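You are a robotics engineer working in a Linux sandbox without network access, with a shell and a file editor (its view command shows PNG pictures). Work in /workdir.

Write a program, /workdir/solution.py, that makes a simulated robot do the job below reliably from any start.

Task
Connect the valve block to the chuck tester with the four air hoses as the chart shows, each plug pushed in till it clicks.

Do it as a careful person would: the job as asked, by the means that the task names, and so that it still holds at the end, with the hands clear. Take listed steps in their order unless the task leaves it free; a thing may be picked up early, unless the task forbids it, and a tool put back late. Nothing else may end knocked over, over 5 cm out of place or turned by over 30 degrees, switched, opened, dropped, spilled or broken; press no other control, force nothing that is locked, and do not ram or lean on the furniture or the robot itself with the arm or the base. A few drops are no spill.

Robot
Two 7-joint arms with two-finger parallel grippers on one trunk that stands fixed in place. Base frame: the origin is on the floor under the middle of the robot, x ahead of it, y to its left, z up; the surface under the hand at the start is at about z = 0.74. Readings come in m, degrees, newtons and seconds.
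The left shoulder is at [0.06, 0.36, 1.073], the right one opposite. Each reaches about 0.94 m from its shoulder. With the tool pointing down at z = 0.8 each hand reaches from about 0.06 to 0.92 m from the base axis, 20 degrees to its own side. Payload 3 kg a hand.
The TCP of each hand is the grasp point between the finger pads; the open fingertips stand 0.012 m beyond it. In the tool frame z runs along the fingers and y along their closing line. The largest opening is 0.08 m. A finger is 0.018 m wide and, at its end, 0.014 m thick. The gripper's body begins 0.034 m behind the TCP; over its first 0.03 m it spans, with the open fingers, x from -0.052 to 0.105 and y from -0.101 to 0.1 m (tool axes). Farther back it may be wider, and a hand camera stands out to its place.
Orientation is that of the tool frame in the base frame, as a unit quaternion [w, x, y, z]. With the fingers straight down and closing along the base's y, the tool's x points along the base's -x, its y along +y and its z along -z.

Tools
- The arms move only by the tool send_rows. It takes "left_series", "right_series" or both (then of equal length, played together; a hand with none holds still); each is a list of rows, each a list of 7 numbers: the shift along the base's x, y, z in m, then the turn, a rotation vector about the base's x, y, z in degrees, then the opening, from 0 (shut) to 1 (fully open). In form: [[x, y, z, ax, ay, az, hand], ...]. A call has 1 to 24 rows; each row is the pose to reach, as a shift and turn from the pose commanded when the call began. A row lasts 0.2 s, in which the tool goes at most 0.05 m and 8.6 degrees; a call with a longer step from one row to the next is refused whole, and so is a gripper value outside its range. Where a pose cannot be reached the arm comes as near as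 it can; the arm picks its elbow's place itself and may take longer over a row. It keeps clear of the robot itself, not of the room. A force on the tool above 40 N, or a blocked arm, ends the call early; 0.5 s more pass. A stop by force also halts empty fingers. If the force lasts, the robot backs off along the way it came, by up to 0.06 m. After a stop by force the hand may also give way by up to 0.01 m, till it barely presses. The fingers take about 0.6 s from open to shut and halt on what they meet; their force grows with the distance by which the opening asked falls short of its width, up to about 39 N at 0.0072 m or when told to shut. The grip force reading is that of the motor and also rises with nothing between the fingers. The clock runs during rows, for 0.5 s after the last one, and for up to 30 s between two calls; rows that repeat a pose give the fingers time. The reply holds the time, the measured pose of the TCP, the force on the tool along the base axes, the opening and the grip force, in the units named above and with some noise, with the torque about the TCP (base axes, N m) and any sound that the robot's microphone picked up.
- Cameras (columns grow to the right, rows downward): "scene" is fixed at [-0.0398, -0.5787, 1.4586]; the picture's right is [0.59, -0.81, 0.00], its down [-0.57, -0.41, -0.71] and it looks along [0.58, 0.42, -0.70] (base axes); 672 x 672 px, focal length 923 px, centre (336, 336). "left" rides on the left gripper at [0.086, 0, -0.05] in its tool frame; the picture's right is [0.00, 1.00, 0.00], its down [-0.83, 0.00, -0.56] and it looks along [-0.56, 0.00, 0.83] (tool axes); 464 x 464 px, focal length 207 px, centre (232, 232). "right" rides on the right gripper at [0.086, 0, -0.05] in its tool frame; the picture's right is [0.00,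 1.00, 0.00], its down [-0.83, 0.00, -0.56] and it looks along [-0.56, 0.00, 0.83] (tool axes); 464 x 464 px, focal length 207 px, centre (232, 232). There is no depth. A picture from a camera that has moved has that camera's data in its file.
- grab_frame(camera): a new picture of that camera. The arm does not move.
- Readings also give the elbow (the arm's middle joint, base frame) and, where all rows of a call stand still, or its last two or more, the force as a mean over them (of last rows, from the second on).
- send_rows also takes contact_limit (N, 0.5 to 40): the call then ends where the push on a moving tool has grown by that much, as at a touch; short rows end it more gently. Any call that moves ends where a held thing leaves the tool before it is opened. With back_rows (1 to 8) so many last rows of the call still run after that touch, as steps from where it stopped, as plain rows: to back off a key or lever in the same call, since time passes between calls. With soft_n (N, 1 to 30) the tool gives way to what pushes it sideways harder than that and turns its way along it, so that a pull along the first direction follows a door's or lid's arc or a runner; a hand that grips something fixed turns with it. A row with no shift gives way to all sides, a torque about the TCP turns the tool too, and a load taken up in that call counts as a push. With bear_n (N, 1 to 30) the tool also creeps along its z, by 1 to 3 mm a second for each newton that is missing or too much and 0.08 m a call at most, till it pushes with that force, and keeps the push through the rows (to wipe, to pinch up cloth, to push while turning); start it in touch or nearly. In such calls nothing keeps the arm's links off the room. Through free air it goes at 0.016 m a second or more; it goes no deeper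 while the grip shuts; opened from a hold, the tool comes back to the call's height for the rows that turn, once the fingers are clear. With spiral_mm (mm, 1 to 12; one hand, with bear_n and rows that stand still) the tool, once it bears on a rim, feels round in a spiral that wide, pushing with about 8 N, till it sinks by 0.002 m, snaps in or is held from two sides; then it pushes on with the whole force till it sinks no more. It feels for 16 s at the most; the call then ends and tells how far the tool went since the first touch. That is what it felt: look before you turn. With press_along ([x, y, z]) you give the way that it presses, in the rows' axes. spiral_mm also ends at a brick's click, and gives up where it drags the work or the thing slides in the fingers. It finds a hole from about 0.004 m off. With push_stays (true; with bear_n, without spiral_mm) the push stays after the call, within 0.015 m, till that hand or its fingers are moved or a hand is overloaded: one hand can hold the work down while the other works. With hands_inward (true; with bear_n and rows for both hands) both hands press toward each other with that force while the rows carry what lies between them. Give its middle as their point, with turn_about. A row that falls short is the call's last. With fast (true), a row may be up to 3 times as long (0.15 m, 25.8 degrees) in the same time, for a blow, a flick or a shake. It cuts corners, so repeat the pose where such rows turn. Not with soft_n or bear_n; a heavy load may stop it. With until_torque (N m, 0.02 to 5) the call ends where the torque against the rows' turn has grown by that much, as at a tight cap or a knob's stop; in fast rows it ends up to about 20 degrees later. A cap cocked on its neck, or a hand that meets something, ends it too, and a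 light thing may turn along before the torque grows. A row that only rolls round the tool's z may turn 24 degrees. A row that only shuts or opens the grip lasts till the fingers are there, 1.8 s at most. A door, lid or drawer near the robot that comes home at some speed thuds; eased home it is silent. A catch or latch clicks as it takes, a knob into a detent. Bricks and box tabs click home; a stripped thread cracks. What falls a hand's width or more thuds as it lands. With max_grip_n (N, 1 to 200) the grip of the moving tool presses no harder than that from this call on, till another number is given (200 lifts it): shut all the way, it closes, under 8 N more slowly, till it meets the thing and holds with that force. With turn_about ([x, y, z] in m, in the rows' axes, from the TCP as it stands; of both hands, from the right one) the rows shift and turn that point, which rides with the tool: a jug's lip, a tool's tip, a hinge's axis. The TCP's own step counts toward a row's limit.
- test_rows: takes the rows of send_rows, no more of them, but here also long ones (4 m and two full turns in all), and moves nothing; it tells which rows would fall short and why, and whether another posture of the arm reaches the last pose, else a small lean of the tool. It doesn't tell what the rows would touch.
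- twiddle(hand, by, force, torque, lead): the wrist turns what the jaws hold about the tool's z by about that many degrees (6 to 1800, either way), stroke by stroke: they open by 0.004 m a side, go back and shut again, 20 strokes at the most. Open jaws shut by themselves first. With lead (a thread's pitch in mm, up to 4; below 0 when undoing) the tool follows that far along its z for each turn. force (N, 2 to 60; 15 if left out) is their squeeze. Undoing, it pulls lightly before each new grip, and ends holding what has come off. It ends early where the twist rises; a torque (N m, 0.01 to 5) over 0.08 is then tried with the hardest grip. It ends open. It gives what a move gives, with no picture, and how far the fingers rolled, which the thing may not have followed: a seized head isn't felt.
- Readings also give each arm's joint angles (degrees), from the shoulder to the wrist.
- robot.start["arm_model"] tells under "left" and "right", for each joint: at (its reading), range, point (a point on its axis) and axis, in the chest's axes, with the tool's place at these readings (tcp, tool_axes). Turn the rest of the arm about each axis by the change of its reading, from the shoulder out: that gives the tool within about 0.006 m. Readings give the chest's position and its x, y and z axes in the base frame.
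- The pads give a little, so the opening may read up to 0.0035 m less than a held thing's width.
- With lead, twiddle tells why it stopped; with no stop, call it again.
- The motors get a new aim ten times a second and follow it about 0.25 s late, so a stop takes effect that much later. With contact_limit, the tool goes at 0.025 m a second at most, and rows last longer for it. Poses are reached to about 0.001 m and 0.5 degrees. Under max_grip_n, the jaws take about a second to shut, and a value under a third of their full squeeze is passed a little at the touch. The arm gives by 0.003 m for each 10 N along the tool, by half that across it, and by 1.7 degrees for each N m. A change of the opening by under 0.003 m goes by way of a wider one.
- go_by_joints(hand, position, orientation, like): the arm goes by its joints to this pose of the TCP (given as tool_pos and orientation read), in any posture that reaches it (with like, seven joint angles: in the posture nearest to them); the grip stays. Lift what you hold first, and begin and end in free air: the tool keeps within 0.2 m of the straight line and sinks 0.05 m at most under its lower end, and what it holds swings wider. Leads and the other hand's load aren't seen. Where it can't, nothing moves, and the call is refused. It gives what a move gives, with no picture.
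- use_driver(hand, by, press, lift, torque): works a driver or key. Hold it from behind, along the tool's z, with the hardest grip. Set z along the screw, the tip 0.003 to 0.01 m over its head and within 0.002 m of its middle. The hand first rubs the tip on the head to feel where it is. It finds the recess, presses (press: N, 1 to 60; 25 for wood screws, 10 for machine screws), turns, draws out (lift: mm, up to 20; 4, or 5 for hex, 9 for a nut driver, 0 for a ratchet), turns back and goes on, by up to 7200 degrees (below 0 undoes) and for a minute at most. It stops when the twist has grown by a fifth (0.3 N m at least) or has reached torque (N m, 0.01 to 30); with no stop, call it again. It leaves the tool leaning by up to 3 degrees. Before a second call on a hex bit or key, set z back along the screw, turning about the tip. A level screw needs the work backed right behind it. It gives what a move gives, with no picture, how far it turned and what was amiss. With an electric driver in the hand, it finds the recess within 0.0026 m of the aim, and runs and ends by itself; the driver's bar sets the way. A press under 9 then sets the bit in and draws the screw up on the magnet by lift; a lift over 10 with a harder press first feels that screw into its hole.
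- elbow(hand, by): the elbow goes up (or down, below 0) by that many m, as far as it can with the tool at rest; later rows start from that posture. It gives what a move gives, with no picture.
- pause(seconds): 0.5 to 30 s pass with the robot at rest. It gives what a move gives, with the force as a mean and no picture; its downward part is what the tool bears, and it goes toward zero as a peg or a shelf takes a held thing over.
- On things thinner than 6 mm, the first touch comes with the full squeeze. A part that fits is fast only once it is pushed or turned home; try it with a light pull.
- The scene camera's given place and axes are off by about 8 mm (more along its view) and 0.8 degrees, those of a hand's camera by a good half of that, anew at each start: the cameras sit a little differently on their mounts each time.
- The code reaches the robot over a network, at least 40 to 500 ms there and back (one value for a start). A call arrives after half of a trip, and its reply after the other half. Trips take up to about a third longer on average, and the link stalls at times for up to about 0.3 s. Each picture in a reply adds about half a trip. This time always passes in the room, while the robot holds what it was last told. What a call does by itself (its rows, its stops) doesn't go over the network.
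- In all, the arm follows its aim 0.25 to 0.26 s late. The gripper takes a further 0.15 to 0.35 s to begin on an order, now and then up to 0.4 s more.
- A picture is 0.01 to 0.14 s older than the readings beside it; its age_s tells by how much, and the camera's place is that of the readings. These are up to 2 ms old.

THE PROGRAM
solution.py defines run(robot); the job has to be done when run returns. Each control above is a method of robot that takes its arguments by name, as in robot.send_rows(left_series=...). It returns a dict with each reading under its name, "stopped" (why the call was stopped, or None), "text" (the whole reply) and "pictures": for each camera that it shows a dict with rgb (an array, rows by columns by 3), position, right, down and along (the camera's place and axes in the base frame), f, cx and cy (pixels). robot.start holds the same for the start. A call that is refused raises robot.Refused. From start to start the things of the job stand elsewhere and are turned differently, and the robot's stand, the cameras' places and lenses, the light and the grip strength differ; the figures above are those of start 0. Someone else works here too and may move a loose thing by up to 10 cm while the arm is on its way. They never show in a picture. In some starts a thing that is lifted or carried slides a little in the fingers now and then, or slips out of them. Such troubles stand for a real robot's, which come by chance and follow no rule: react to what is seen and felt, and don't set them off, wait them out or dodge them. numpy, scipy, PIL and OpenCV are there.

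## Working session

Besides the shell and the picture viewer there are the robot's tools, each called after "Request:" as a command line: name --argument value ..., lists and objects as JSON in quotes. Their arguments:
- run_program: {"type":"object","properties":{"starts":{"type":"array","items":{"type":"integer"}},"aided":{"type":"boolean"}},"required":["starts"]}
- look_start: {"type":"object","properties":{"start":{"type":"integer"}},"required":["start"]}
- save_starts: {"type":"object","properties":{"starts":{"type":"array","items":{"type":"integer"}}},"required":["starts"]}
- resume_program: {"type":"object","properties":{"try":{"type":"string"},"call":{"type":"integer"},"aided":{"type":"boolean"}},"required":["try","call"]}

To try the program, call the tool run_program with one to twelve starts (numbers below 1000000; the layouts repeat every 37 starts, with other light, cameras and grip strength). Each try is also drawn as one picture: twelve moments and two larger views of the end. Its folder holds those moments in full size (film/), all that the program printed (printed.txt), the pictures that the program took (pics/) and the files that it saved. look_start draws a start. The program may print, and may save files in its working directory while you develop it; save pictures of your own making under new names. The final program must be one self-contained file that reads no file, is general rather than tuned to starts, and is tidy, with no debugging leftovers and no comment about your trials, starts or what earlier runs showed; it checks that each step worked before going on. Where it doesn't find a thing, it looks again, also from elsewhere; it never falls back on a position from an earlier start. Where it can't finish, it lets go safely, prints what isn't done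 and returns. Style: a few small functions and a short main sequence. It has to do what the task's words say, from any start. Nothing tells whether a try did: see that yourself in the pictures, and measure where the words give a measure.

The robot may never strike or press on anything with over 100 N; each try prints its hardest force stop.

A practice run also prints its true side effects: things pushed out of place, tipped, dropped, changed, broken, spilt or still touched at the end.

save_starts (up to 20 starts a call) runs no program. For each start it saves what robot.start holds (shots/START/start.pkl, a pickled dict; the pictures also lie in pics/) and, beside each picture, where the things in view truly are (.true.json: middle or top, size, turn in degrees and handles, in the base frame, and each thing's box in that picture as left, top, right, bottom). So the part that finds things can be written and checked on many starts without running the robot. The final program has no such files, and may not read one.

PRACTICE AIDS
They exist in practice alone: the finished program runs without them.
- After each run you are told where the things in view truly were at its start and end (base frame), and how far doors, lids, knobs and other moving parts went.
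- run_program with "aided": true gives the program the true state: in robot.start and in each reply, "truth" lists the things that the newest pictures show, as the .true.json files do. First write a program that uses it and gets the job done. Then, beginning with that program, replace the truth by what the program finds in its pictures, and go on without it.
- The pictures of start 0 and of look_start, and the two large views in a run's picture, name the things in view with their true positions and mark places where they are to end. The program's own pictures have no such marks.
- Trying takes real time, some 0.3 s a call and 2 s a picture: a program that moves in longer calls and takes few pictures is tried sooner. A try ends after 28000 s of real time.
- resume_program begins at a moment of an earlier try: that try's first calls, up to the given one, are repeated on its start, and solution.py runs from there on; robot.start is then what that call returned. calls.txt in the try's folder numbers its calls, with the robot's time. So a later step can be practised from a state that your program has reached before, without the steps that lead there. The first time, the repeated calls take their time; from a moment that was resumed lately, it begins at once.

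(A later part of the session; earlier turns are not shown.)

```bash
cd /workdir && ls && wc -l src/* && cat build.sh && cat src/a_head.py src/b_arm.py
```

```text
__pycache__
build.sh
dev
pics
runs
shots
solution.py
src
src_bak_026
start0
v
   42 src/a_head.py
  121 src/b_arm.py
  129 src/c_view.py
   95 src/d_plug.py
  171 src/e_bench.py
  349 src/f_work.py
   15 src/t_draw.py
   19 src/t_hook.py
   17 src/t_inject.py
   13 src/t_j.py
   15 src/t_prof.py
   13 src/t_side.py
   18 src/t_survey.py
   48 src/t_tilt.py
   76 src/z_debug.py
 1141 total
#!/bin/bash
cd /workdir; cat src/[a-g]_*.py > solution.py; [ "$1" = final ] || cat src/z_debug.py >> solution.py; python -m py_compile solution.py
"""Connects the valve block to the chuck tester with four air hoses."""
from collections import defaultdict
from contextlib import suppress
from dataclasses import dataclass
from itertools import product

import cv2
import numpy as np
from scipy.optimize import least_squares
from scipy.spatial.transform import Rotation

# The chart: valve port and tester port of each hose. Labels run from the robot's left.
CHART = {"red": ("1", "BOOST"), "blue": ("2", "OPEN"), "yellow": ("3", "BLOW"), "green": ("4", "SEAT")}
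LABELS = {"left": ("1", "2", "3", "4"), "right": ("BLOW", "SEAT", "BOOST", "OPEN")}
SIDE = {"left": 1, "right": -1}
# The bench mat's colour; each hose's hue in degrees, and the saturation at its edge against that mat.
MAT = np.float32([81, 94, 86])
TINTS = {"red": (2, 0.42), "yellow": (47, 0.48), "green": (135, 0.33), "blue": (220, 0.42)}

# Sizes in m.
BENCH_Z, HOSE_Z, PLUG_Z = 0.74, 0.744, 0.748
PORT_HEIGHT, PORT_PITCH, BLOCK_OFFSET, RING_RADIUS = 0.045, 0.04, 0.11, 0.0043
HALF_BODY, TIP_AHEAD, SEATED_REAR, LINE_OFFSET = 0.015, 0.030, 0.028, -0.35
SHOULDER, WRIST_BEHIND, LEAST_REACH = np.array([0.06, 0.36, 1.073]), 0.207, 0.305
# Joint angles in degrees, far from all limits and with the elbow a little outward.
EASY_POSTURE = [-5.0, -10.0, 20.0, 140.0, 5.0, 60.0, 5.0]
UP = np.array([0.0, 0.0, 1.0])


class Trouble(Exception):
    """A step did not work."""


def towards(heading):
    """The level unit vector of a heading in degrees."""
    return np.array([np.cos(np.radians(heading)), np.sin(np.radians(heading)), 0.0])


def wrap(angle, middle=0.0):
    return (angle - middle + 180.0) % 360.0 - 180.0 + middle


# ---------------------------------------------------------------- arms

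def attitude(heading, lean, roll=0.0):
    """The tool's rotation: the camera on the heading's side, the fingers pointing `lean` that way."""
    return Rotation.from_euler("ZYX", [heading, -lean, 180.0 + roll], degrees=True)


def cramp(name, pos, angles):
    """How much further ahead the hand has to be for its wrist to keep off the shoulder."""
    wrist = pos - attitude(*angles).apply([0, 0, WRIST_BEHIND]) - SHOULDER * [1, SIDE[name], 1]
    return max(np.sqrt(max(LEAST_REACH ** 2 - wrist[1:] @ wrist[1:], 0)) - wrist[0], 0)


class Arm:
    """One arm with its camera. Keeps the commanded pose, from which rows are counted."""

    def __init__(self, robot, name):
        self.robot, self.name, self.side = robot, name, SIDE[name]
        self.reply = robot.start
        self.opening = self.read("width")
        self.mount = np.zeros(6)
        self.heading = 180.0 * self.side
        self.resync()

    def read(self, what):
        return np.array(self.reply[f"{self.name}_{what}"], float)

    @property
    def pos(self):
        return self.read("tool_pos")

    @property
    def rot(self):
        return Rotation.from_quat(np.roll(self.read("orientation"), -1))

    def resync(self):
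        """Takes the measured pose as the commanded one."""
        self.aim, self.aim_rot = self.pos, self.rot
        heading, pitch, roll = self.rot.as_euler("ZYX", degrees=True)
        self.heading, self.lean, self.roll = wrap(heading, self.heading), -pitch, wrap(roll - 180.0)

    def send(self, poses, **options):
        """Plays (position, rotation) pairs as rows; tells whether they all ran."""
        rows = [[*(pos - self.aim), *(rot * self.aim_rot.inv()).as_rotvec(degrees=True),
                 min(self.opening / 0.08, 1.0)] for pos, rot in poses]
        self.reply = self.robot.send_rows(**{f"{self.name}_series": np.array(rows).tolist()}, **options)
        self.aim, self.aim_rot = poses[-1]
        return not self.reply["stopped"]

    def move(self, pos, angles=None, step=0.04, **options):
        """Goes straight to a place and to (heading, lean, roll); tells whether it got there."""
        start = np.r_[self.aim, self.heading, self.lean, self.roll]
        end = np.r_[pos, start[3:] if angles is None else angles]
        way = end - start
        count = int(max(np.linalg.norm(way[:3]) / step, np.linalg.norm(way[3:]) / 7.0)) + 1
        points = np.linspace(start, end, count + 1)[1:]
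        for part in np.array_split(points, (count + 23) // 24):
            ran = self.send([(p[:3], attitude(*p[3:])) for p in part], **options)
            self.heading, self.lean, self.roll = part[-1, 3:]
            turn_left = np.degrees((self.rot * self.aim_rot.inv()).magnitude())
            if not ran or np.linalg.norm(self.pos - self.aim) > 0.012 or turn_left > 4.0:
                self.resync()
                return False
        return True

    def go(self, pos, angles=None, step=0.04):
        """A move through free air, which has to arrive."""
        if not self.move(pos, angles, step):
            raise Trouble(f"the {self.name} hand did not reach {np.round(pos, 3)}")

    def fly(self, pos, angles):
        """A move high above the bench, ended by the joints where they have strayed towards their limits."""
        if not self.move(pos, angles):
            self.move(pos)
        elif np.all(abs(self.read("joint angles") - EASY_POSTURE)[:6] < 35):
            return
        for higher in (0.0, 0.04, -0.04):
            with suppress(self.robot.Refused):
                self.reply = self.robot.go_by_joints(
                    hand=self.name, position=(pos + higher * UP).tolist(), like=EASY_POSTURE,
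                    orientation=np.roll(attitude(*angles).as_quat(), 1).tolist())
                self.heading = angles[0]
                self.resync()
                if self.move(pos, angles):
                    return
        raise Trouble(f"the {self.name} hand did not get clear")

    def above(self, place, angles, height):
        """That much over a place, and further ahead where the arm would be cramped."""
        pos = place + height * UP
        return pos + [cramp(self.name, pos, angles), 0, 0]

    def rise(self):
        """Draws the fingers back along themselves, clear of all on the bench; opens and gives way if a hose catches."""
        for _ in range(4):
            fingers = self.aim_rot.apply(UP)
            clear = self.above(self.aim + fingers * (0.86 - self.aim[2]) / fingers[2], (self.heading, self.lean), 0)
            if self.aim[2] > 0.855 or self.move(clear, step=0.005, contact_limit=5):
                return
            pull = self.read("wrist_force") * [1, 1, 0]
            self.grip(0.08)
            self.move(self.aim + 0.02 * pull / (np.linalg.norm(pull) + 0.5), step=0.005, contact_limit=5)

    def stay(self, rows=1, **options):
        return self.send([(self.aim, self.aim_rot)] * rows, **options)

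    def grip(self, opening):
        self.opening = opening
        self.stay(3)

    def holds(self):
        """Whether the fingers are shut on something as wide as a plug."""
        return self.opening == 0 and 0.0135 < self.read("width") < 0.0195

    def snap(self):
        return self.robot.grab_frame(camera=self.name)["pictures"][self.name]

    def look(self):
        return View(self.snap(), self.mount)
```

```bash
cd /workdir && cat src/f_work.py
```

```text
# ---------------------------------------------------------------- the steps

@dataclass
class Grip:
    """How to grip a lying plug: the TCP's place, the tool's angles and the opening."""
    place: np.ndarray
    angles: tuple
    opening: float


def grip_at(plug, heading, lean):
    tips_below = 0.012 * np.cos(np.radians(lean)) + 0.009 * np.sin(np.radians(lean))
    place = plug.middle - 0.006 * towards(heading) + (tips_below - 0.0062) * UP
    return Grip(place, (heading, lean, 0.0), 0.024 + 0.0007 * abs(wrap(heading - plug.heading)))


def plan_grip(bench, name, plug, filled=None, turns=(0, 14, -14, 28, -28)):
    """The plainest grip that there is room for, or None. Shutting fingers turn a plug into line."""
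    headings = [wrap(plug.heading + turn - bench.station.heading, 90 * SIDE[name]) for turn in turns]
    grips = [grip_at(plug, bench.station.heading + heading, lean)
             for heading in headings if -40 < heading * SIDE[name] < 225 for lean in (20, 30, 37)]
    grips.sort(key=lambda grip: cramp(name, grip.place + 0.026 * UP, grip.angles))
    return next((grip for grip in grips if bench.has_room(grip.place, grip.angles, grip.opening, filled)), None)


def clutter(sight, colour, grip, shift=0.0):
    """The shares of the ground taken by hoses that the fingers would land on or round, and by others on their line."""
    view, masks = sight
    ground, gap = Row(np.r_[(grip.place + shift)[:2], PLUG_Z], grip.angles[0]), grip.opening / 2
    points = grid(ground.at(0.003), towards(ground.heading), towards(ground.heading + 90), 0.012, gap + 0.0145, 0.001)
    aside = ground.local(points[0])[:, 1]
    hoses = {name: view.sample(mask, points).mean(axis=0) for name, mask in masks.items()}
    every = sum(hoses.values())
    others = every - hoses[colour]
    under = max(every[side * aside > gap].mean() for side in (1, -1))
    between = max(others[abs(aside - side * gap / 2) < gap / 2].mean() for side in (1, -1))
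    return max(under, between), others[abs(aside) < 0.007].mean()


def plan_landing(bench, sight, plug, grip):
    """The cost of the freest place along the plug's line to set the fingers down, and the shift to it."""
    choices = []
    for way in (1, -1):
        crossed = 0.0
        for ahead in np.linspace(0, 0.06, 13):
            shift = way * ahead * towards(plug.heading)
            if not bench.has_room(grip.place + shift, grip.angles, grip.opening):
                break
            taken, on_line = clutter(sight, plug.colour, grip, shift)
            crossed = max(crossed, on_line)
            choices.append((taken + 8 * taken ** 2 + 2 * crossed + 2 * ahead + (40 if way > 0 else 130) * ahead ** 2, shift))
    return min(choices, key=lambda choice: choice[0])


def touch_down(arm, place):
    """Lowers the fingers gently to a place, or onto what lies there."""
    arm.go(place + 0.026 * UP)
    arm.stay()
    arm.move(place + 0.5 * (arm.aim - arm.pos), step=0.003, contact_limit=5)


def plan_rake(bench, name, sight, plug):
    """A free spot behind the hose near its plug, and the hand's pose that puts one fingertip there."""
    view, masks = sight
    station = bench.station
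    points = bench_grid(station, *station.local(plug.middle)[:2], 0.2, 0.25, 0.002)
    ahead, aside, _ = grid(np.zeros(3), [1, 0, 0], [0, 1, 0], 0.024, 0.008, 0.002).transpose(2, 0, 1)
    under = mean_over(view.sample(sum(masks.values()), points), 1.0 * (abs(ahead) < 0.011))
    before = mean_over(view.sample(masks[plug.colour], points), 1.0 * ((ahead < -0.009) & (abs(aside) < 0.005)))
    costs = np.linalg.norm(points - plug.at(-0.028) - 0.018 * towards(station.heading), axis=2) + 0.3 * under
    costs += bench.shunned(points)
    fit = (before > 0.25) & (under < 0.3)
    for spot in points[fit][np.argsort(costs[fit])]:
        for lean, roll in product((-15, -23, -30), (15, -15)):
            angles = station.heading + 180 * SIDE[name], lean, roll * SIDE[name]
            tips = attitude(*angles).apply([[0, 0.047, 0.012], [0, -0.047, 0.012]])
            place = np.r_[spot[:2], BENCH_Z + 0.0075] - tips[np.argmin(tips[:, 2])]
            if bench.has_room(place, angles, 0.08):
                return spot, place, angles
    raise Trouble(f"there is no way to get behind the {plug.colour} hose")


def rake(arm, bench, plug):
    """Draws a hose towards the robot with one fingertip, so that there is room to grip its plug."""
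    spot, place, angles = plan_rake(bench, arm.name, bench.sights[arm.name], plug)
    bench.touched.append(spot)
    inward = bench.station.local(spot)[0]
    way = min(max(inward + 0.14, 0.035) + 0.25 * np.linalg.norm(spot - plug.middle), inward + 0.215)
    arm.opening = 0.08
    arm.go(place + 0.1 * UP, angles)
    touch_down(arm, place)
    arm.move(arm.aim - way * towards(bench.station.heading), step=0.007, contact_limit=10)


def pick_up(arm, bench, plug):
    """Grips a plug after a close look; returns where its middle is in the tool's axes."""
    grip = plan_grip(bench, arm.name, plug)
    arm.opening = 0.08
    arm.go(arm.above(grip.place, grip.angles, 0.1), grip.angles)
    arm.stay()
    view = arm.look()
    masks = bench.masks(view)
    points = bench_grid(bench.station, *bench.station.local(plug.middle)[:2], 0.1, 0.1, 0.001)
    near = [other for colour in CHART for other in find_plugs(view, masks[colour], colour, points)]
    plug = next((other for other in near if other.colour == plug.colour
                 and np.linalg.norm(other.middle - plug.middle) < 0.04), None)
    grip = plug and plan_grip(bench, arm.name, plug)
    if not grip:
        raise Trouble("the plug is not to be had where it lay")
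    cost, shift = plan_landing(bench, with_tips(view, masks, near), plug, grip)
    if cost > 0.9 + 0.08 * len(bench.tried[plug.colour, arm.name]):
        raise Trouble("other hoses lie over the plug")
    arm.opening = grip.opening
    arm.go(arm.above(grip.place + shift, grip.angles, 0.075), grip.angles)
    touch_down(arm, grip.place + shift)
    if np.linalg.norm(shift) > 0.001:
        arm.move(arm.aim - shift, step=0.005, contact_limit=10)
    return shut_on(arm, plug)


def shut_on(arm, plug):
    """Shuts the fingers on a plug; returns where its middle is in the tool's axes."""
    opening = arm.opening
    arm.grip(0.0)
    if not arm.holds():
        arm.grip(opening + 0.004)
        raise Trouble("the fingers did not get the plug")
    return arm.rot.inv().apply(plug.middle - arm.pos) * [1, 0, 1]


def check_hold(arm):
    if not arm.holds():
        raise Trouble("the plug slipped out of the fingers")


def carry(arm, bench, port, held):
    """Brings the held plug before its port, as low as there is room for."""
    angles = port.heading, arm.lean, 0.0
    goal = port.at(-0.11, 0, 0.015)
    way = np.linspace(np.r_[arm.aim, arm.heading], np.r_[goal, port.heading], 15)
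    rise = next((rise for rise in (0.0, 0.03) if all(
        bench.has_room(pose[:3] + rise * UP, (pose[3], arm.lean), 0.018) for pose in way)), 0.06)
    if rise:
        arm.go(arm.aim + rise * UP, step=0.015)
    arm.go(goal + rise * UP, angles, step=0.02)
    arm.go(port.at(-TIP_AHEAD - 0.015, 0, 0.004) - attitude(*angles).apply(held), step=0.015)
    arm.stay()


def push_in(arm, bench, colour, held):
    """Feels the plug into its port and pushes till it clicks. Where it jams at the mouth, tips it up, then down."""
    end = colour, arm.name
    port = bench.port(*end)
    tip = held + TIP_AHEAD * arm.rot.inv().apply(towards(port.heading))
    check_hold(arm)
    arm.go(port.at(-0.004) - arm.rot.apply(tip) + 0.5 * (arm.aim - arm.pos))
    bench.clicked[end] = False
    force, leans = 22, [arm.lean + 11, arm.lean - 8]
    while True:
        arm.stay(bear_n=force, spiral_mm=6, press_along=towards(port.heading).tolist())
        arm.resync()
        if "snap" in str(arm.reply.get("heard")):
            break
        check_hold(arm)
        point = arm.pos + arm.rot.apply(tip)
        if port.local(point)[0] > 0.0065 and force < 30:
            force = 30
        elif port.local(point)[0] < 0.012 and leans:
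            angles = port.heading, leans.pop(0), 0.0
            arm.go(point - attitude(*angles).apply(tip), angles, step=0.002)
        else:
            raise Trouble("the plug did not click in")
    bench.clicked[end] = True
    arm.grip(0.024)


def connect(arm, bench, plug):
    """Takes a plug from the bench to its port."""
    held = pick_up(arm, bench, plug)
    below_pads = arm.pos[2] - grip_at(plug, arm.heading, arm.lean).place[2]
    arm.go(arm.above(arm.aim, (arm.heading, arm.lean), 0.045), step=0.015)
    check_hold(arm)
    if below_pads > 0.005:
        raise Trouble("the fingers have only the top of the plug")
    if np.linalg.norm(arm.read("wrist_force")) > 8:
        raise Trouble("the hose is caught")
    carry(arm, bench, bench.port(plug.colour, arm.name), held)
    push_in(arm, bench, plug.colour, held)


def reconnect(arm, bench, plug):
    """Draws a plug that stands out of its port back, and pushes it in anew."""
    grip = grip_at(plug, plug.heading, 20)
    arm.opening = grip.opening
    arm.go(grip.place + 0.08 * UP, grip.angles)
    touch_down(arm, grip.place)
    held = shut_on(arm, plug)
    arm.go(arm.aim - 0.025 * towards(plug.heading), step=0.004)
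    push_in(arm, bench, plug.colour, held)


def lay_aside(arm, bench, colour, ahead=0.0):
    """Lays a plug on a free part of the bench; the fingers hold it, or its hose that far behind it."""
    station, (view, masks) = bench.station, bench.sights[arm.name]
    spots = bench_grid(station, -0.15, 0.22 * arm.side, 0.12, 0.12, 0.002)
    others = sum(view.sample(mask, spots) for name, mask in masks.items() if name != colour)
    room = np.minimum(0.002 * cv2.distanceTransform(np.uint8(others < 0.5), cv2.DIST_L2, 5), 0.05)
    spot = spots[peak(room - 5 * np.sum((spots - spots.mean(axis=(0, 1))) ** 2, axis=2))]
    heading = station.heading + 65 * arm.side
    grip = grip_at(Plug(colour, spot - ahead * towards(heading), heading, 1.0), heading, arm.lean)
    high = grip.place + np.clip(ahead, 0.045, 0.15) * UP
    if station.local(arm.aim)[0] > -0.1:
        arm.go(arm.aim - 0.04 * towards(station.heading), step=0.005)
    for place, angles in ((np.r_[arm.aim[:2], high[2]], (arm.heading, arm.lean, 0)), (high, grip.angles)):
        arm.move(arm.above(place, angles, 0), angles, step=0.005, contact_limit=6)
    touch_down(arm, np.r_[arm.aim[:2], grip.place[2] + 0.004])


def plan_stretch(bench, name, plug):
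    """A grip round a free stretch of a hose, as near to its plug as can be."""
    view, masks = bench.sights[name]
    aside = abs(grid(np.zeros(3), [1, 0, 0], [0, 1, 0], 0.016, 0.028, 0.002)[..., 1])
    stretches = []
    for heading in range(0, 360, 15):
        behind = np.r_[plug.middle[:2], HOSE_Z] - 0.15 * towards(heading)
        points = grid(behind, towards(heading), towards(heading + 90), 0.12, 0.2, 0.002)
        along = mean_over(view.sample(masks[plug.colour], points), 1.0 * (aside < 0.003))
        beside = mean_over(view.sample(sum(masks.values()), points), 1.0 * (aside > 0.007))
        inward, leftward, _ = bench.station.local(points).transpose(2, 0, 1)
        fit = (along > 0.7) & (beside < 0.25) & (inward > -0.3) & (abs(leftward * SIDE[name] - 0.13) < 0.2)
        costs = np.linalg.norm(points - plug.middle, axis=2) + 1.2 * beside - 0.05 * along + bench.shunned(points)
        stretches += [Plug(plug.colour, np.r_[point[:2], PLUG_Z], heading, cost)
                      for point, cost in zip(points[fit], costs[fit])]
    for stretch in sorted(stretches, key=lambda stretch: stretch.score):
        grip = plan_grip(bench, name, stretch, turns=(0,))
        if grip:
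            return grip
    raise Trouble(f"no part of the {plug.colour} hose lies free")


def draw_out(arm, bench, plug):
    """Lifts a plug that is hidden or hemmed in out by its hose, and lays it aside."""
    grip = plan_stretch(bench, arm.name, plug)
    bench.touched.append(grip.place)
    arm.opening = 0.028
    arm.go(arm.above(grip.place, grip.angles, 0.1), grip.angles)
    touch_down(arm, grip.place)
    arm.grip(0.0)
    if not 0.003 < arm.read("width") < 0.008:
        raise Trouble("the fingers did not get the hose")
    lay_aside(arm, bench, plug.colour, np.linalg.norm(plug.middle - grip.place))
    let_go(arm)


def let_go(arm):
    """Lowers what the hand holds till it rests, opens the fingers and rises."""
    if arm.holds() and arm.aim[2] > PLUG_Z + 0.015:
        arm.move(np.r_[arm.aim[:2], PLUG_Z + 0.01], step=0.005, contact_limit=5)
    arm.grip(max(arm.opening, 0.024))
    arm.rise()


# ---------------------------------------------------------------- the job

def in_the_way(bench, plug, name):
    """How much of the other loose hoses lies on this one, or where it will be drawn along; plugs count most."""
    view, masks = bench.sights[name]
    points = bench_grid(bench.station, -0.15, 0.0, 0.18, 0.33, 0.002)
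    from_plug, from_port = (np.linalg.norm((points - thing.middle)[..., :2], axis=2)
                            for thing in (plug, bench.port(plug.colour, name)))
    loose = {colour for colour, _ in bench.open_ends()} - {plug.colour}
    others = sum((view.sample(masks[colour], points) for colour in loose), np.zeros(from_plug.shape))
    own = np.uint8((view.sample(masks[plug.colour], points) > 0.5) & (from_plug < 0.3))
    own[peak(-from_plug)] = own[peak(-from_port)] = 1
    pieces = cv2.connectedComponents(own)[1]
    last = peak(from_plug * (pieces == pieces[peak(-from_plug)]))
    covered = (0.3 - from_plug[last]) * cv2.dilate(others, np.ones((7, 7)))[last]
    swept = cv2.dilate(cv2.fillConvexPoly(np.zeros(own.shape), cv2.convexHull(cv2.findNonZero(own)), 1), np.ones((9, 9)))
    return 2.5 * min(covered, 0.3) + 0.00067 * np.sum(swept * (others + 6 * cv2.erode(others, np.ones((4, 4)))))


def effort(bench, plugs, end):
    """How awkward it is to take this plug next."""
    colour, name = end
    plug, port = plugs[end], bench.port(*end).middle
    landing = plan_landing(bench, bench.sights[name], plug, plan_grip(bench, name, plug))[0]
    cost = 2 * landing + in_the_way(bench, plug, name)
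    other = plugs.get(other_end(end))
    if other:
        cost += 0.15 + 2 * max(np.linalg.norm(other.middle - port) - 0.4, 0)
    return cost + np.linalg.norm(plug.middle - port) + 0.2 * max(bench.tried[end].count(connect) - 1, 0)


def needed_step(bench, end, plug):
    """What has to be done next with this plug."""
    tried = bench.tried[end]
    if end in bench.proud:
        return reconnect
    if not plug.score or tried[-2:] == [connect, connect]:
        return draw_out
    if not plan_grip(bench, end[1], plug):
        return draw_out if (bench.seated or tried.count(rake) >= 3) and tried[-1:] != [draw_out] else rake
    tight = not bench.seated and not plan_grip(bench, end[1], plug, bench.open_ends(), (0, 14, -14))
    return rake if tight and tried.count(rake) < 3 else connect


def next_step(bench, plugs):
    """The next step and its plug. Plugs are freed first, before hoses are led over them."""
    def rank(end):
        inward, leftward, _ = bench.station.local(plugs[end].middle)
        if steps[end] is not connect:
            return bench.tried[end].count(steps[end]), inward
        before_ports = bench.seated and inward > -0.13 and abs(leftward) < 0.2
        return 2.5, effort(bench, plugs, end) - (10 if before_ports else 0)

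    steps = {end: needed_step(bench, end, plug) for end, plug in plugs.items()}
    end = min(plugs, key=rank)
    return steps[end], end


def plug_all(arms, bench):
    """Works until every plug is seen home in its port, or has had its share of tries."""
    while plugs := {end: plug for end, plug in overlook(arms, bench).items() if len(bench.tried[end]) < 14}:
        step, end = next_step(bench, plugs)
        arm = arms[end[1]]
        bench.tried[end].append(step)
        try:
            step(arm, bench, plugs[end])
        except Trouble as trouble:
            print(f"Trying again with the {end[0]} hose: {trouble}.")
            if arm.holds():
                with suppress(Trouble):
                    lay_aside(arm, bench, end[0])
            let_go(arm)
        park(arm, bench)


def run(robot):
    arms = {name: Arm(robot, name) for name in SIDE}
    bench = Bench()
    try:
        survey(arms, bench)
        plug_all(arms, bench)
    except (Trouble, robot.Refused) as trouble:
        print(f"Giving up: {trouble}.")
        for arm in arms.values():
            let_go(arm)
    undone = [f"{colour} in {CHART[colour][name == 'right']}" for colour, name in [*bench.open_ends(), *bench.proud]]
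    print(f"Not plugged in: {', '.join(undone)}." if undone else "All eight plugs have clicked in and are seen home.")
```

```bash
cd /workdir && cat src/c_view.py src/d_plug.py src/e_bench.py
```

```text
# ---------------------------------------------------------------- pictures

class View:
    """A picture with its camera, corrected by the error of the camera's mount (shift, turn)."""

    def __init__(self, picture, mount):
        axes = np.column_stack([picture[k] for k in ("right", "down", "along")])
        self.rgb, self.f = np.asarray(picture["rgb"]), picture["f"]
        self.centre = np.array([picture["cx"], picture["cy"]]) - 0.5
        self.pos = picture["position"] + axes @ mount[:3]
        self.axes = axes @ Rotation.from_rotvec(mount[3:]).as_matrix()

    def pixel(self, points):
        local = (points - self.pos) @ self.axes
        return self.centre + self.f * local[..., :2] / np.maximum(local[..., 2:], 1e-3)

    def sample(self, image, points):
        """The image's values at a two-dimensional array of points in the room."""
        return cv2.remap(image, self.pixel(points).astype(np.float32), None, cv2.INTER_LINEAR)


def grid(origin, first, second, reach_first, reach_second, step):
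    """Points on a plane round the origin, rows along `first`, columns along `second`."""
    a, b = (step * np.arange(-round(r / step), round(r / step) + 1) for r in (reach_first, reach_second))
    return origin + a[:, None, None] * np.asarray(first) + b[None, :, None] * np.asarray(second)


def mean_over(image, weights):
    return cv2.filter2D(image, -1, weights / weights.sum())


def peak(scores):
    return np.unravel_index(np.argmax(scores), scores.shape)


# ---------------------------------------------------------------- the two blocks

@dataclass
class Row:
    """A row of ports: its middle, and the heading in which plugs go in."""
    middle: np.ndarray
    heading: float

    def at(self, inward, leftward=0.0, up=0.0):
        return self.middle + inward * towards(self.heading) + leftward * towards(self.heading + 90) + up * UP

    def local(self, points):
        return (points - self.middle) @ np.column_stack([towards(self.heading), towards(self.heading + 90), UP])

    def ports(self):
        return np.array([self.at(0, k * PORT_PITCH) for k in (1.5, 0.5, -0.5, -1.5)])

    def block(self, name):
        return Row(self.at(0, SIDE[name] * BLOCK_OFFSET), self.heading)


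def brass(rgb):
    hue, saturation, value = cv2.split(cv2.cvtColor(rgb, cv2.COLOR_RGB2HSV))
    return ((hue > 12) & (hue < 34) & (saturation > 105) & (value > 30)).astype(np.float32)


def spot_station(views):
    """The row of all eight brass collars, roughly, or None."""
    best, step = (0.5, None), 0.002
    collar = np.tile(np.repeat([-0.7, 0, 1, 0, -0.7], [5, 4, 7, 4, 5]), (7, 1)) / 49
    comb = np.zeros((1, 201))
    for name in SIDE:
        comb[0, 100 + np.round(Row(np.zeros(3), 0).block(name).ports()[:, 1] / step).astype(int)] = 1
    masks = [brass(view.rgb) for view in views]
    for heading in range(-16, 17, 2):
        points = grid([0.62, 0, BENCH_Z + PORT_HEIGHT], towards(heading), towards(heading + 90), 0.25, 0.6, step)
        spots = np.max([cv2.filter2D(view.sample(mask, points), -1, collar) for view, mask in zip(views, masks)], axis=0)
        scores = np.exp(mean_over(np.log(np.maximum(spots, 0.005)), comb))
        if scores.max() > best[0]:
            best = scores.max(), Row(points[peak(scores)], heading)
    return best[1]


def spot_rings(view, block, reach):
    """Pixels of the steel rings round a block's four holes, as (index, pixel)."""
    step, half = 0.00025, 32
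    a, b = step * np.mgrid[-half:half + 1, -half:half + 1]
    radius = np.hypot(a, b)
    ring, hole = np.exp(-((radius - RING_RADIUS) / 0.0006) ** 2), radius < 0.0033
    collar = (radius > 0.0055) & (radius < 0.0075)
    quarters = [a > abs(b), -a > abs(b), b > abs(a), -b > abs(a)]
    red, _, blue = cv2.split(view.rgb.astype(np.float32))

    def contrast(patch, bright, dark):
        steps = [mean_over(patch, bright * q) - mean_over(patch, dark * q) for q in quarters]
        return np.prod(np.maximum(steps, 0), axis=0) ** 0.25

    rings = []
    for k, port in enumerate(block.ports()):
        points = grid(port, UP, towards(block.heading + 90), reach + half * step, reach + half * step, step)
        score = (contrast(view.sample(blue, points), ring, hole | collar)
                 * contrast(view.sample((red - blue) / (red + blue + 20), points), collar, hole) ** 2)
        inner = np.s_[half:-half, half:-half]
        if score[inner].max() > 0.1:
            rings.append((k, view.pixel(points[inner][peak(score[inner])])))
    return rings


def fit_block(pictures, block):
    """The block's row and the camera's mount error that fit the rings in the pictures, or None."""
    def unpack(x):
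        return Row(x[6:9], np.degrees(x[9])), x[:6]

    def misses(x):
        ports, views = unpack(x)[0].ports(), [View(picture, x[:6]) for picture in pictures]
        return np.array([views[i].pixel(ports[k]) - pixel for i, k, pixel in rings]).reshape(-1, 2)

    def errors(x):
        return np.r_[(misses(x) * weights[:, None]).ravel(), 0.15 * x[:6] / np.repeat([0.004, 0.008], 3),
                     0.15 * (x[8] - BENCH_Z - PORT_HEIGHT) / 0.0003]

    x = np.r_[np.zeros(6), block.middle, np.radians(block.heading)]
    for count, reach, tolerances in ((3, 0.019, (100, 10, 3, 1.5)), (None, 0.014, (10, 3, 1.5)),
                                     (None, 0.003, (2, 1, 0.5))):
        rings = [(i, k, pixel) for i, picture in enumerate(pictures[:count])
                 for k, pixel in spot_rings(View(picture, x[:6]), unpack(x)[0], reach)]
        if len(rings) < 6:
            return None
        for tolerance in tolerances:
            weights = 1 / np.hypot(1, np.hypot(*misses(x).T) / tolerance)
            x = least_squares(errors, x, method="lm").x
    return unpack(x) if np.sum(np.hypot(*misses(x).T) < 0.7) >= 3.3 * len(pictures) else None


# ---------------------------------------------------------------- plugs

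@dataclass
class Plug:
    """A loose plug: the middle of its coloured body, and the heading of its tip."""
    colour: str
    middle: np.ndarray
    heading: float
    score: float

    def at(self, ahead, leftward=0.0, up=0.0):
        return Row(self.middle, self.heading).at(ahead, leftward, up)


def corners(row, ahead, leftward, up):
    return np.array([row.at(a, b, c) for a in ahead for b in leftward for c in up])


def outline(view, points):
    return cv2.convexHull(view.pixel(points).round().astype(np.int32))


def colour_masks(view, hidden=()):
    """For each hose, how surely each pixel shows it, glare allowed for; blank within the hidden boxes."""
    balanced = view.rgb * MAT / np.median(view.rgb[100:-100, 100:-100], axis=(0, 1))
    hue, saturation, value = cv2.split(cv2.cvtColor(balanced.astype(np.float32), cv2.COLOR_RGB2HSV))
    saturation *= np.maximum(value / 150, 1) * (value > 35)
    for box in hidden:
        cv2.fillConvexPoly(saturation, outline(view, box), 0)
    return {colour: np.clip(0.5 + (saturation - edge) / 0.12, 0, 1) * (abs(wrap(hue - middle)) < 22)
            for colour, (middle, edge) in TINTS.items()}


def plug_pattern(step):
    """Weights for a plug's outline, tip in the last rows, with its hose behind."""
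    ahead, aside, _ = grid(np.zeros(3), [1, 0, 0], [0, 1, 0], 0.036, 0.016, step).transpose(2, 0, 1)
    along, across = abs(ahead), abs(aside)
    parts = ((1.0, (along < 0.015) & (across < 0.009)),
             (-0.5, (along < 0.015) & (across > 0.009) & (across < 0.014)),
             (-0.4, (along > 0.015) & (along < 0.020) & (across < 0.009)),
             (-0.2, (ahead > 0.023) & (across < 0.005)),
             (0.2, (ahead < -0.023) & (across < 0.005)))
    pattern = sum(weight * part / part.sum() for weight, part in parts).astype(np.float32)
    return cv2.GaussianBlur(pattern, (0, 0), 0.001 / step)


def match_plug(view, mask, colour, near, headings, reach, step):
    """The plug that fits the mask best near a place."""
    pattern, fits = plug_pattern(step), []
    for heading in headings:
        points = grid(near, towards(heading), towards(heading + 90), 0.036 + reach, 0.016 + reach, step)
        scores = cv2.matchTemplate(view.sample(mask, points), pattern, cv2.TM_CCORR)
        middle = points[tuple(np.add(peak(scores), np.array(pattern.shape) // 2))]
        fits.append(Plug(colour, middle, heading, scores.max()))
    return max(fits, key=lambda plug: plug.score)


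def find_plugs(view, mask, colour, points):
    """The plugs of one colour on a 1 mm grid of points, the best first."""
    filled = cv2.GaussianBlur(view.sample(mask, points), (0, 0), 5)
    plugs = []
    while filled.max() > 0.65 and len(plugs) < 30:
        spot = peak(filled)
        rough = match_plug(view, mask, colour, points[spot], range(0, 360, 15), 0.01, 0.001)
        plugs.append(match_plug(view, mask, colour, rough.middle, rough.heading + np.arange(-10, 11), 0.002, 0.0004))
        cv2.circle(filled, (int(spot[1]), int(spot[0])), 18, 0, -1)
    return distinct([plug for plug in plugs if plug.score > 0.62])


def distinct(plugs):
    """The plugs, the best first, without second sightings of the same one."""
    kept = []
    for plug in sorted(plugs, key=lambda plug: -plug.score):
        if all(np.linalg.norm(plug.middle - other.middle) > 0.055 for other in kept):
            kept.append(plug)
    return kept


def with_tips(view, masks, plugs):
    """The view and its masks, with the steel ends of the plugs drawn in."""
    for plug in plugs:
        cv2.fillConvexPoly(masks[plug.colour], outline(view, corners(plug, (-0.022, 0.03), (-0.004, 0.004), (0,))), 1)
    return view, masks


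def port_gap(view, colour, port):
    """How far a plug stands out of its port, judged by the rear end of its body; None if it is not there."""
    line = grid(port.at(-0.032, 0, 0.004), -towards(port.heading), towards(port.heading + 90), 0.016, 0.002, 0.00025)
    filled = view.sample(colour_masks(view)[colour], line).mean(axis=1) > 0.5
    behind = -SEATED_REAR - port.local(line[:, 0])[:, 0]
    if filled[behind < -0.002].mean() < 0.4:
        return None
    return behind[(behind > -0.002) & ~filled].min(initial=0.017)


# ---------------------------------------------------------------- the bench

def box_points(*spans):
    return np.stack(np.meshgrid(*(np.linspace(a, b, int((b - a) / 0.016) + 2) for a, b in spans)), -1).reshape(-1, 3)


# The gripper in its own axes: body, rear box, camera, wrist; and a finger from its pad outward.
HAND = np.vstack([box_points((-0.017, 0.017), (-0.101, 0.101), (-0.105, -0.034)),
                  box_points((-0.052, -0.028), (-0.018, 0.018), (-0.081, -0.044)),
                  box_points((0.071, 0.105), (-0.013, 0.013), (-0.083, -0.063)),
                  box_points((0.08, 0.092), (-0.013, 0.013), (-0.06, -0.049)),
                  box_points((-0.05, 0.05), (-0.1, 0.1), (-0.2, -0.105))[::3]])
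FINGER = np.vstack([box_points((-0.009, 0.009), (0, 0.014), (-0.012, 0.012)),
                    box_points((-0.009, 0.009), (0.01, 0.026), (-0.034, -0.018))])

# Collars, blocks, solenoids, chuck and chart, seen from the middle of the ports:
# how far inward each begins, its middle leftward, its half width and its top.
STANDING = ((0.0, 0.11, 0.07, 0.011), (0.0, -0.11, 0.07, 0.011), (0.011, 0.0, 0.197, 0.038),
            (0.018, 0.11, 0.075, 0.067), (0.012, -0.11, 0.03, 0.061), (0.06, 0.0, 0.6, 0.07), (0.10, 0.0, 0.6, 0.3))


# Other places to look from: how far inward and outward of the usual one, and the turn of the hand.
VANTAGES = ((-0.07, 0.08, 0), (0.05, -0.1, 25), (0.03, 0.1, -25))


class Bench:
    """What is known about the work: the blocks, the seated plugs and what did not work."""

    def __init__(self):
        self.station, self.blocks = None, {}
        self.clicked, self.seated, self.proud = {}, set(), {}
        self.tried, self.touched, self.sights = defaultdict(list), [], {}

    def port(self, colour, name):
        label = CHART[colour][name == "right"]
        return Row(self.blocks[name].ports()[LABELS[name].index(label)], self.station.heading)

    def open_ends(self):
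        return [(colour, name) for colour in CHART for name in SIDE if (colour, name) not in self.seated]

    def shunned(self, points):
        """A cost for the places where a hose has been raked or gripped before."""
        return sum(0.04 * (np.linalg.norm((points - place)[..., :2], axis=2) < 0.012) for place in self.touched)

    def masks(self, view):
        """The colour masks without the blocks, the seated plugs and the bare parts of the bench's yellow line."""
        hidden = [corners(self.station, (0, 0.09), (-0.19, 0.19), (-0.012, 0.07))]
        hidden += [corners(self.port(*end), (-0.033, 0), (-0.011, 0.011), (-0.01, 0.01)) for end in self.seated]
        masks = colour_masks(view, hidden)
        line = bench_grid(self.station, -0.1, LINE_OFFSET, 0.24, 0.011, 0.001) - (PLUG_Z - BENCH_Z) * UP
        bare = line[view.sample(masks["yellow"], line)[:, [0, -1]].max(axis=1) < 0.5]
        cv2.polylines(masks["yellow"], np.int32(view.pixel(bare[:, [2, -3]]).round()), False, 0, 2)
        return masks

    def has_room(self, pos, angles, opening, filled=None, margin=0.005):
        """Whether the gripper stays clear of what stands there, and of the plugs in the filled ports."""
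        fingers = [(FINGER + [0, opening / 2, 0]) * [1, side, 1] for side in (1, -1)]
        inward, leftward, up = self.station.local(pos + attitude(*angles).apply(np.vstack([HAND, *fingers]))).T
        plugs = [(-0.038, self.station.local(self.port(*end).middle)[1], 0.009, 0.009)
                 for end in (self.seated if filled is None else filled)]
        return not any(np.any((inward > front - margin) & (abs(leftward - middle) < half + margin) & (up < top + 0.002))
                       for front, middle, half, top in (*STANDING, *plugs))


def survey(arms, bench):
    """Finds the two blocks, and with them each camera's mount error."""
    for x, y, z in ((0.45, -0.05, 1.02), (0.42, -0.15, 1.06), (0.48, 0.05, 1.06)):
        for arm in arms.values():
            arm.go([x, y + 0.22 * arm.side, z], (180 * arm.side, -8, 0))
        bench.station = spot_station([arm.look() for arm in arms.values()])
        if bench.station:
            break
    else:
        raise Trouble("the blocks were not found")
    for arm in arms.values():
        park(arm, bench)
    for arm in arms.values():
        bench.blocks[arm.name], arm.mount = measure_block(arm, bench.station.block(arm.name))
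        park(arm, bench)
    left, right = bench.blocks["left"].middle, bench.blocks["right"].middle
    bench.station = Row((left + right) / 2, np.degrees(np.arctan2(right[0] - left[0], left[1] - right[1])))


def measure_block(arm, block):
    """Looks at a block from five sides, and again from shifted places if that does not fit."""
    for back, higher in ((0, 0), (0.012, 0.015), (0.02, -0.005)):
        pictures = []
        for inward, outward, up, turn, lean in ((-0.04, 0, 0.10, 205, -5), (-0.05, 0, 0.065, 180, -18),
                                                (-0.05, 0, 0.07, 150, -15), (-0.115, -0.03, 0.06, 85, 15),
                                                (-0.15, 0, 0.06, 0, 30)):
            arm.go(block.at(inward - back, outward * arm.side, up + higher),
                   (block.heading + turn * arm.side, lean, 0))
            arm.stay()
            pictures.append(arm.snap())
        fit = fit_block(pictures, block)
        if fit:
            return fit
        arm.go(block.at(-0.13, 0, 0.15), (block.heading + 180 * arm.side, 0, 0))
    raise Trouble(f"the ports of the {arm.name} block were not found")


def park(arm, bench, inward=0.0, outward=0.0, turn=0.0):
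    """Goes up to the place from which the hand's camera overlooks its half of the bench."""
    arm.rise()
    arm.fly(bench.station.at(inward - 0.13, (0.26 + outward) * arm.side, 0.215),
            (bench.station.heading + (180 - turn) * arm.side, 10, 0))


def check_ports(bench, views):
    """Notes which of the plugs brought to their ports are seen there, and which of them are not home."""
    gaps = {end: port_gap(views[end[1]], end[0], bench.port(*end)) for end in bench.clicked}
    bench.seated = {end for end, gap in gaps.items() if gap is not None}
    bench.proud = {end: Plug(end[0], bench.port(*end).at(-HALF_BODY - gaps[end]), bench.station.heading, 1.0)
                   for end in bench.seated if gaps[end] > 0.0035 or not bench.clicked[end]}


def loose_plugs(bench, views):
    """The loose plugs by colour and block, and both views with their masks."""
    masks, plugs = {name: bench.masks(view) for name, view in views.items()}, {}
    for colour in CHART:
        ends = [end for end in bench.open_ends() if end[0] == colour]
        found = [plug for name, side in SIDE.items() if ends for plug in find_plugs(
            views[name], masks[name][colour], colour, bench_grid(bench.station, -0.14, 0.19 * side, 0.2, 0.27, 0.001))]
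        found = sorted(distinct(found)[:len(ends)], key=lambda plug: -bench.station.local(plug.middle)[1])
        if 0 < len(found) < len(ends) and bench.station.local(found[0].middle)[1] < 0:
            ends.reverse()
        plugs.update(zip(ends, found))
    return plugs, {name: with_tips(views[name], masks[name], plugs.values()) for name in SIDE}


def other_end(end):
    return end[0], "left" if end[1] == "right" else "right"


def follow_hose(bench, colour, start):
    """Follows a hose from one end to where it is last seen; that stands in for the plug that is not found."""
    points = bench_grid(bench.station, -0.13, 0.0, 0.2, 0.4, 0.004)
    seen = np.max([view.sample(masks[colour], points) for view, masks in bench.sights.values()], axis=0) > 0.5
    ahead = cv2.dilate(np.uint8(seen), np.ones((5, 5))) > 0
    front, last = np.linalg.norm((points - start)[..., :2], axis=2) < 0.06, start
    while front.any():
        last = points[front & seen][0] if np.any(front & seen) else last
        ahead &= ~front
        front = ahead & (cv2.dilate(np.uint8(front), np.ones((3, 3))) > 0)
    return Plug(colour, last, 0.0, 0.0)


def overlook(arms, bench):
    """The plugs that are still to be pushed in. While one is missing, looks from other places too."""
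    views = {name: arm.look() for name, arm in arms.items()}
    check_ports(bench, views)
    plugs, bench.sights = loose_plugs(bench, views)
    for vantage in VANTAGES:
        if len(plugs) == len(bench.open_ends()):
            break
        for name, arm in arms.items():
            park(arm, bench, *vantage)
            views[name] = arm.look()
            park(arm, bench)
        plugs = max(plugs, loose_plugs(bench, views)[0], key=len)
    found = {**{end: bench.port(*end) for end in bench.seated}, **plugs}
    unseen = {end: follow_hose(bench, end[0], found[other_end(end)].middle)
              for end in bench.open_ends() if end not in found and other_end(end) in found}
    return {**plugs, **unseen, **bench.proud}


def bench_grid(station, inward, leftward, reach_inward, reach_leftward, step):
    return grid(station.at(inward, leftward, PLUG_Z - station.middle[2]), towards(station.heading),
                towards(station.heading + 90), reach_inward, reach_leftward, step)
```

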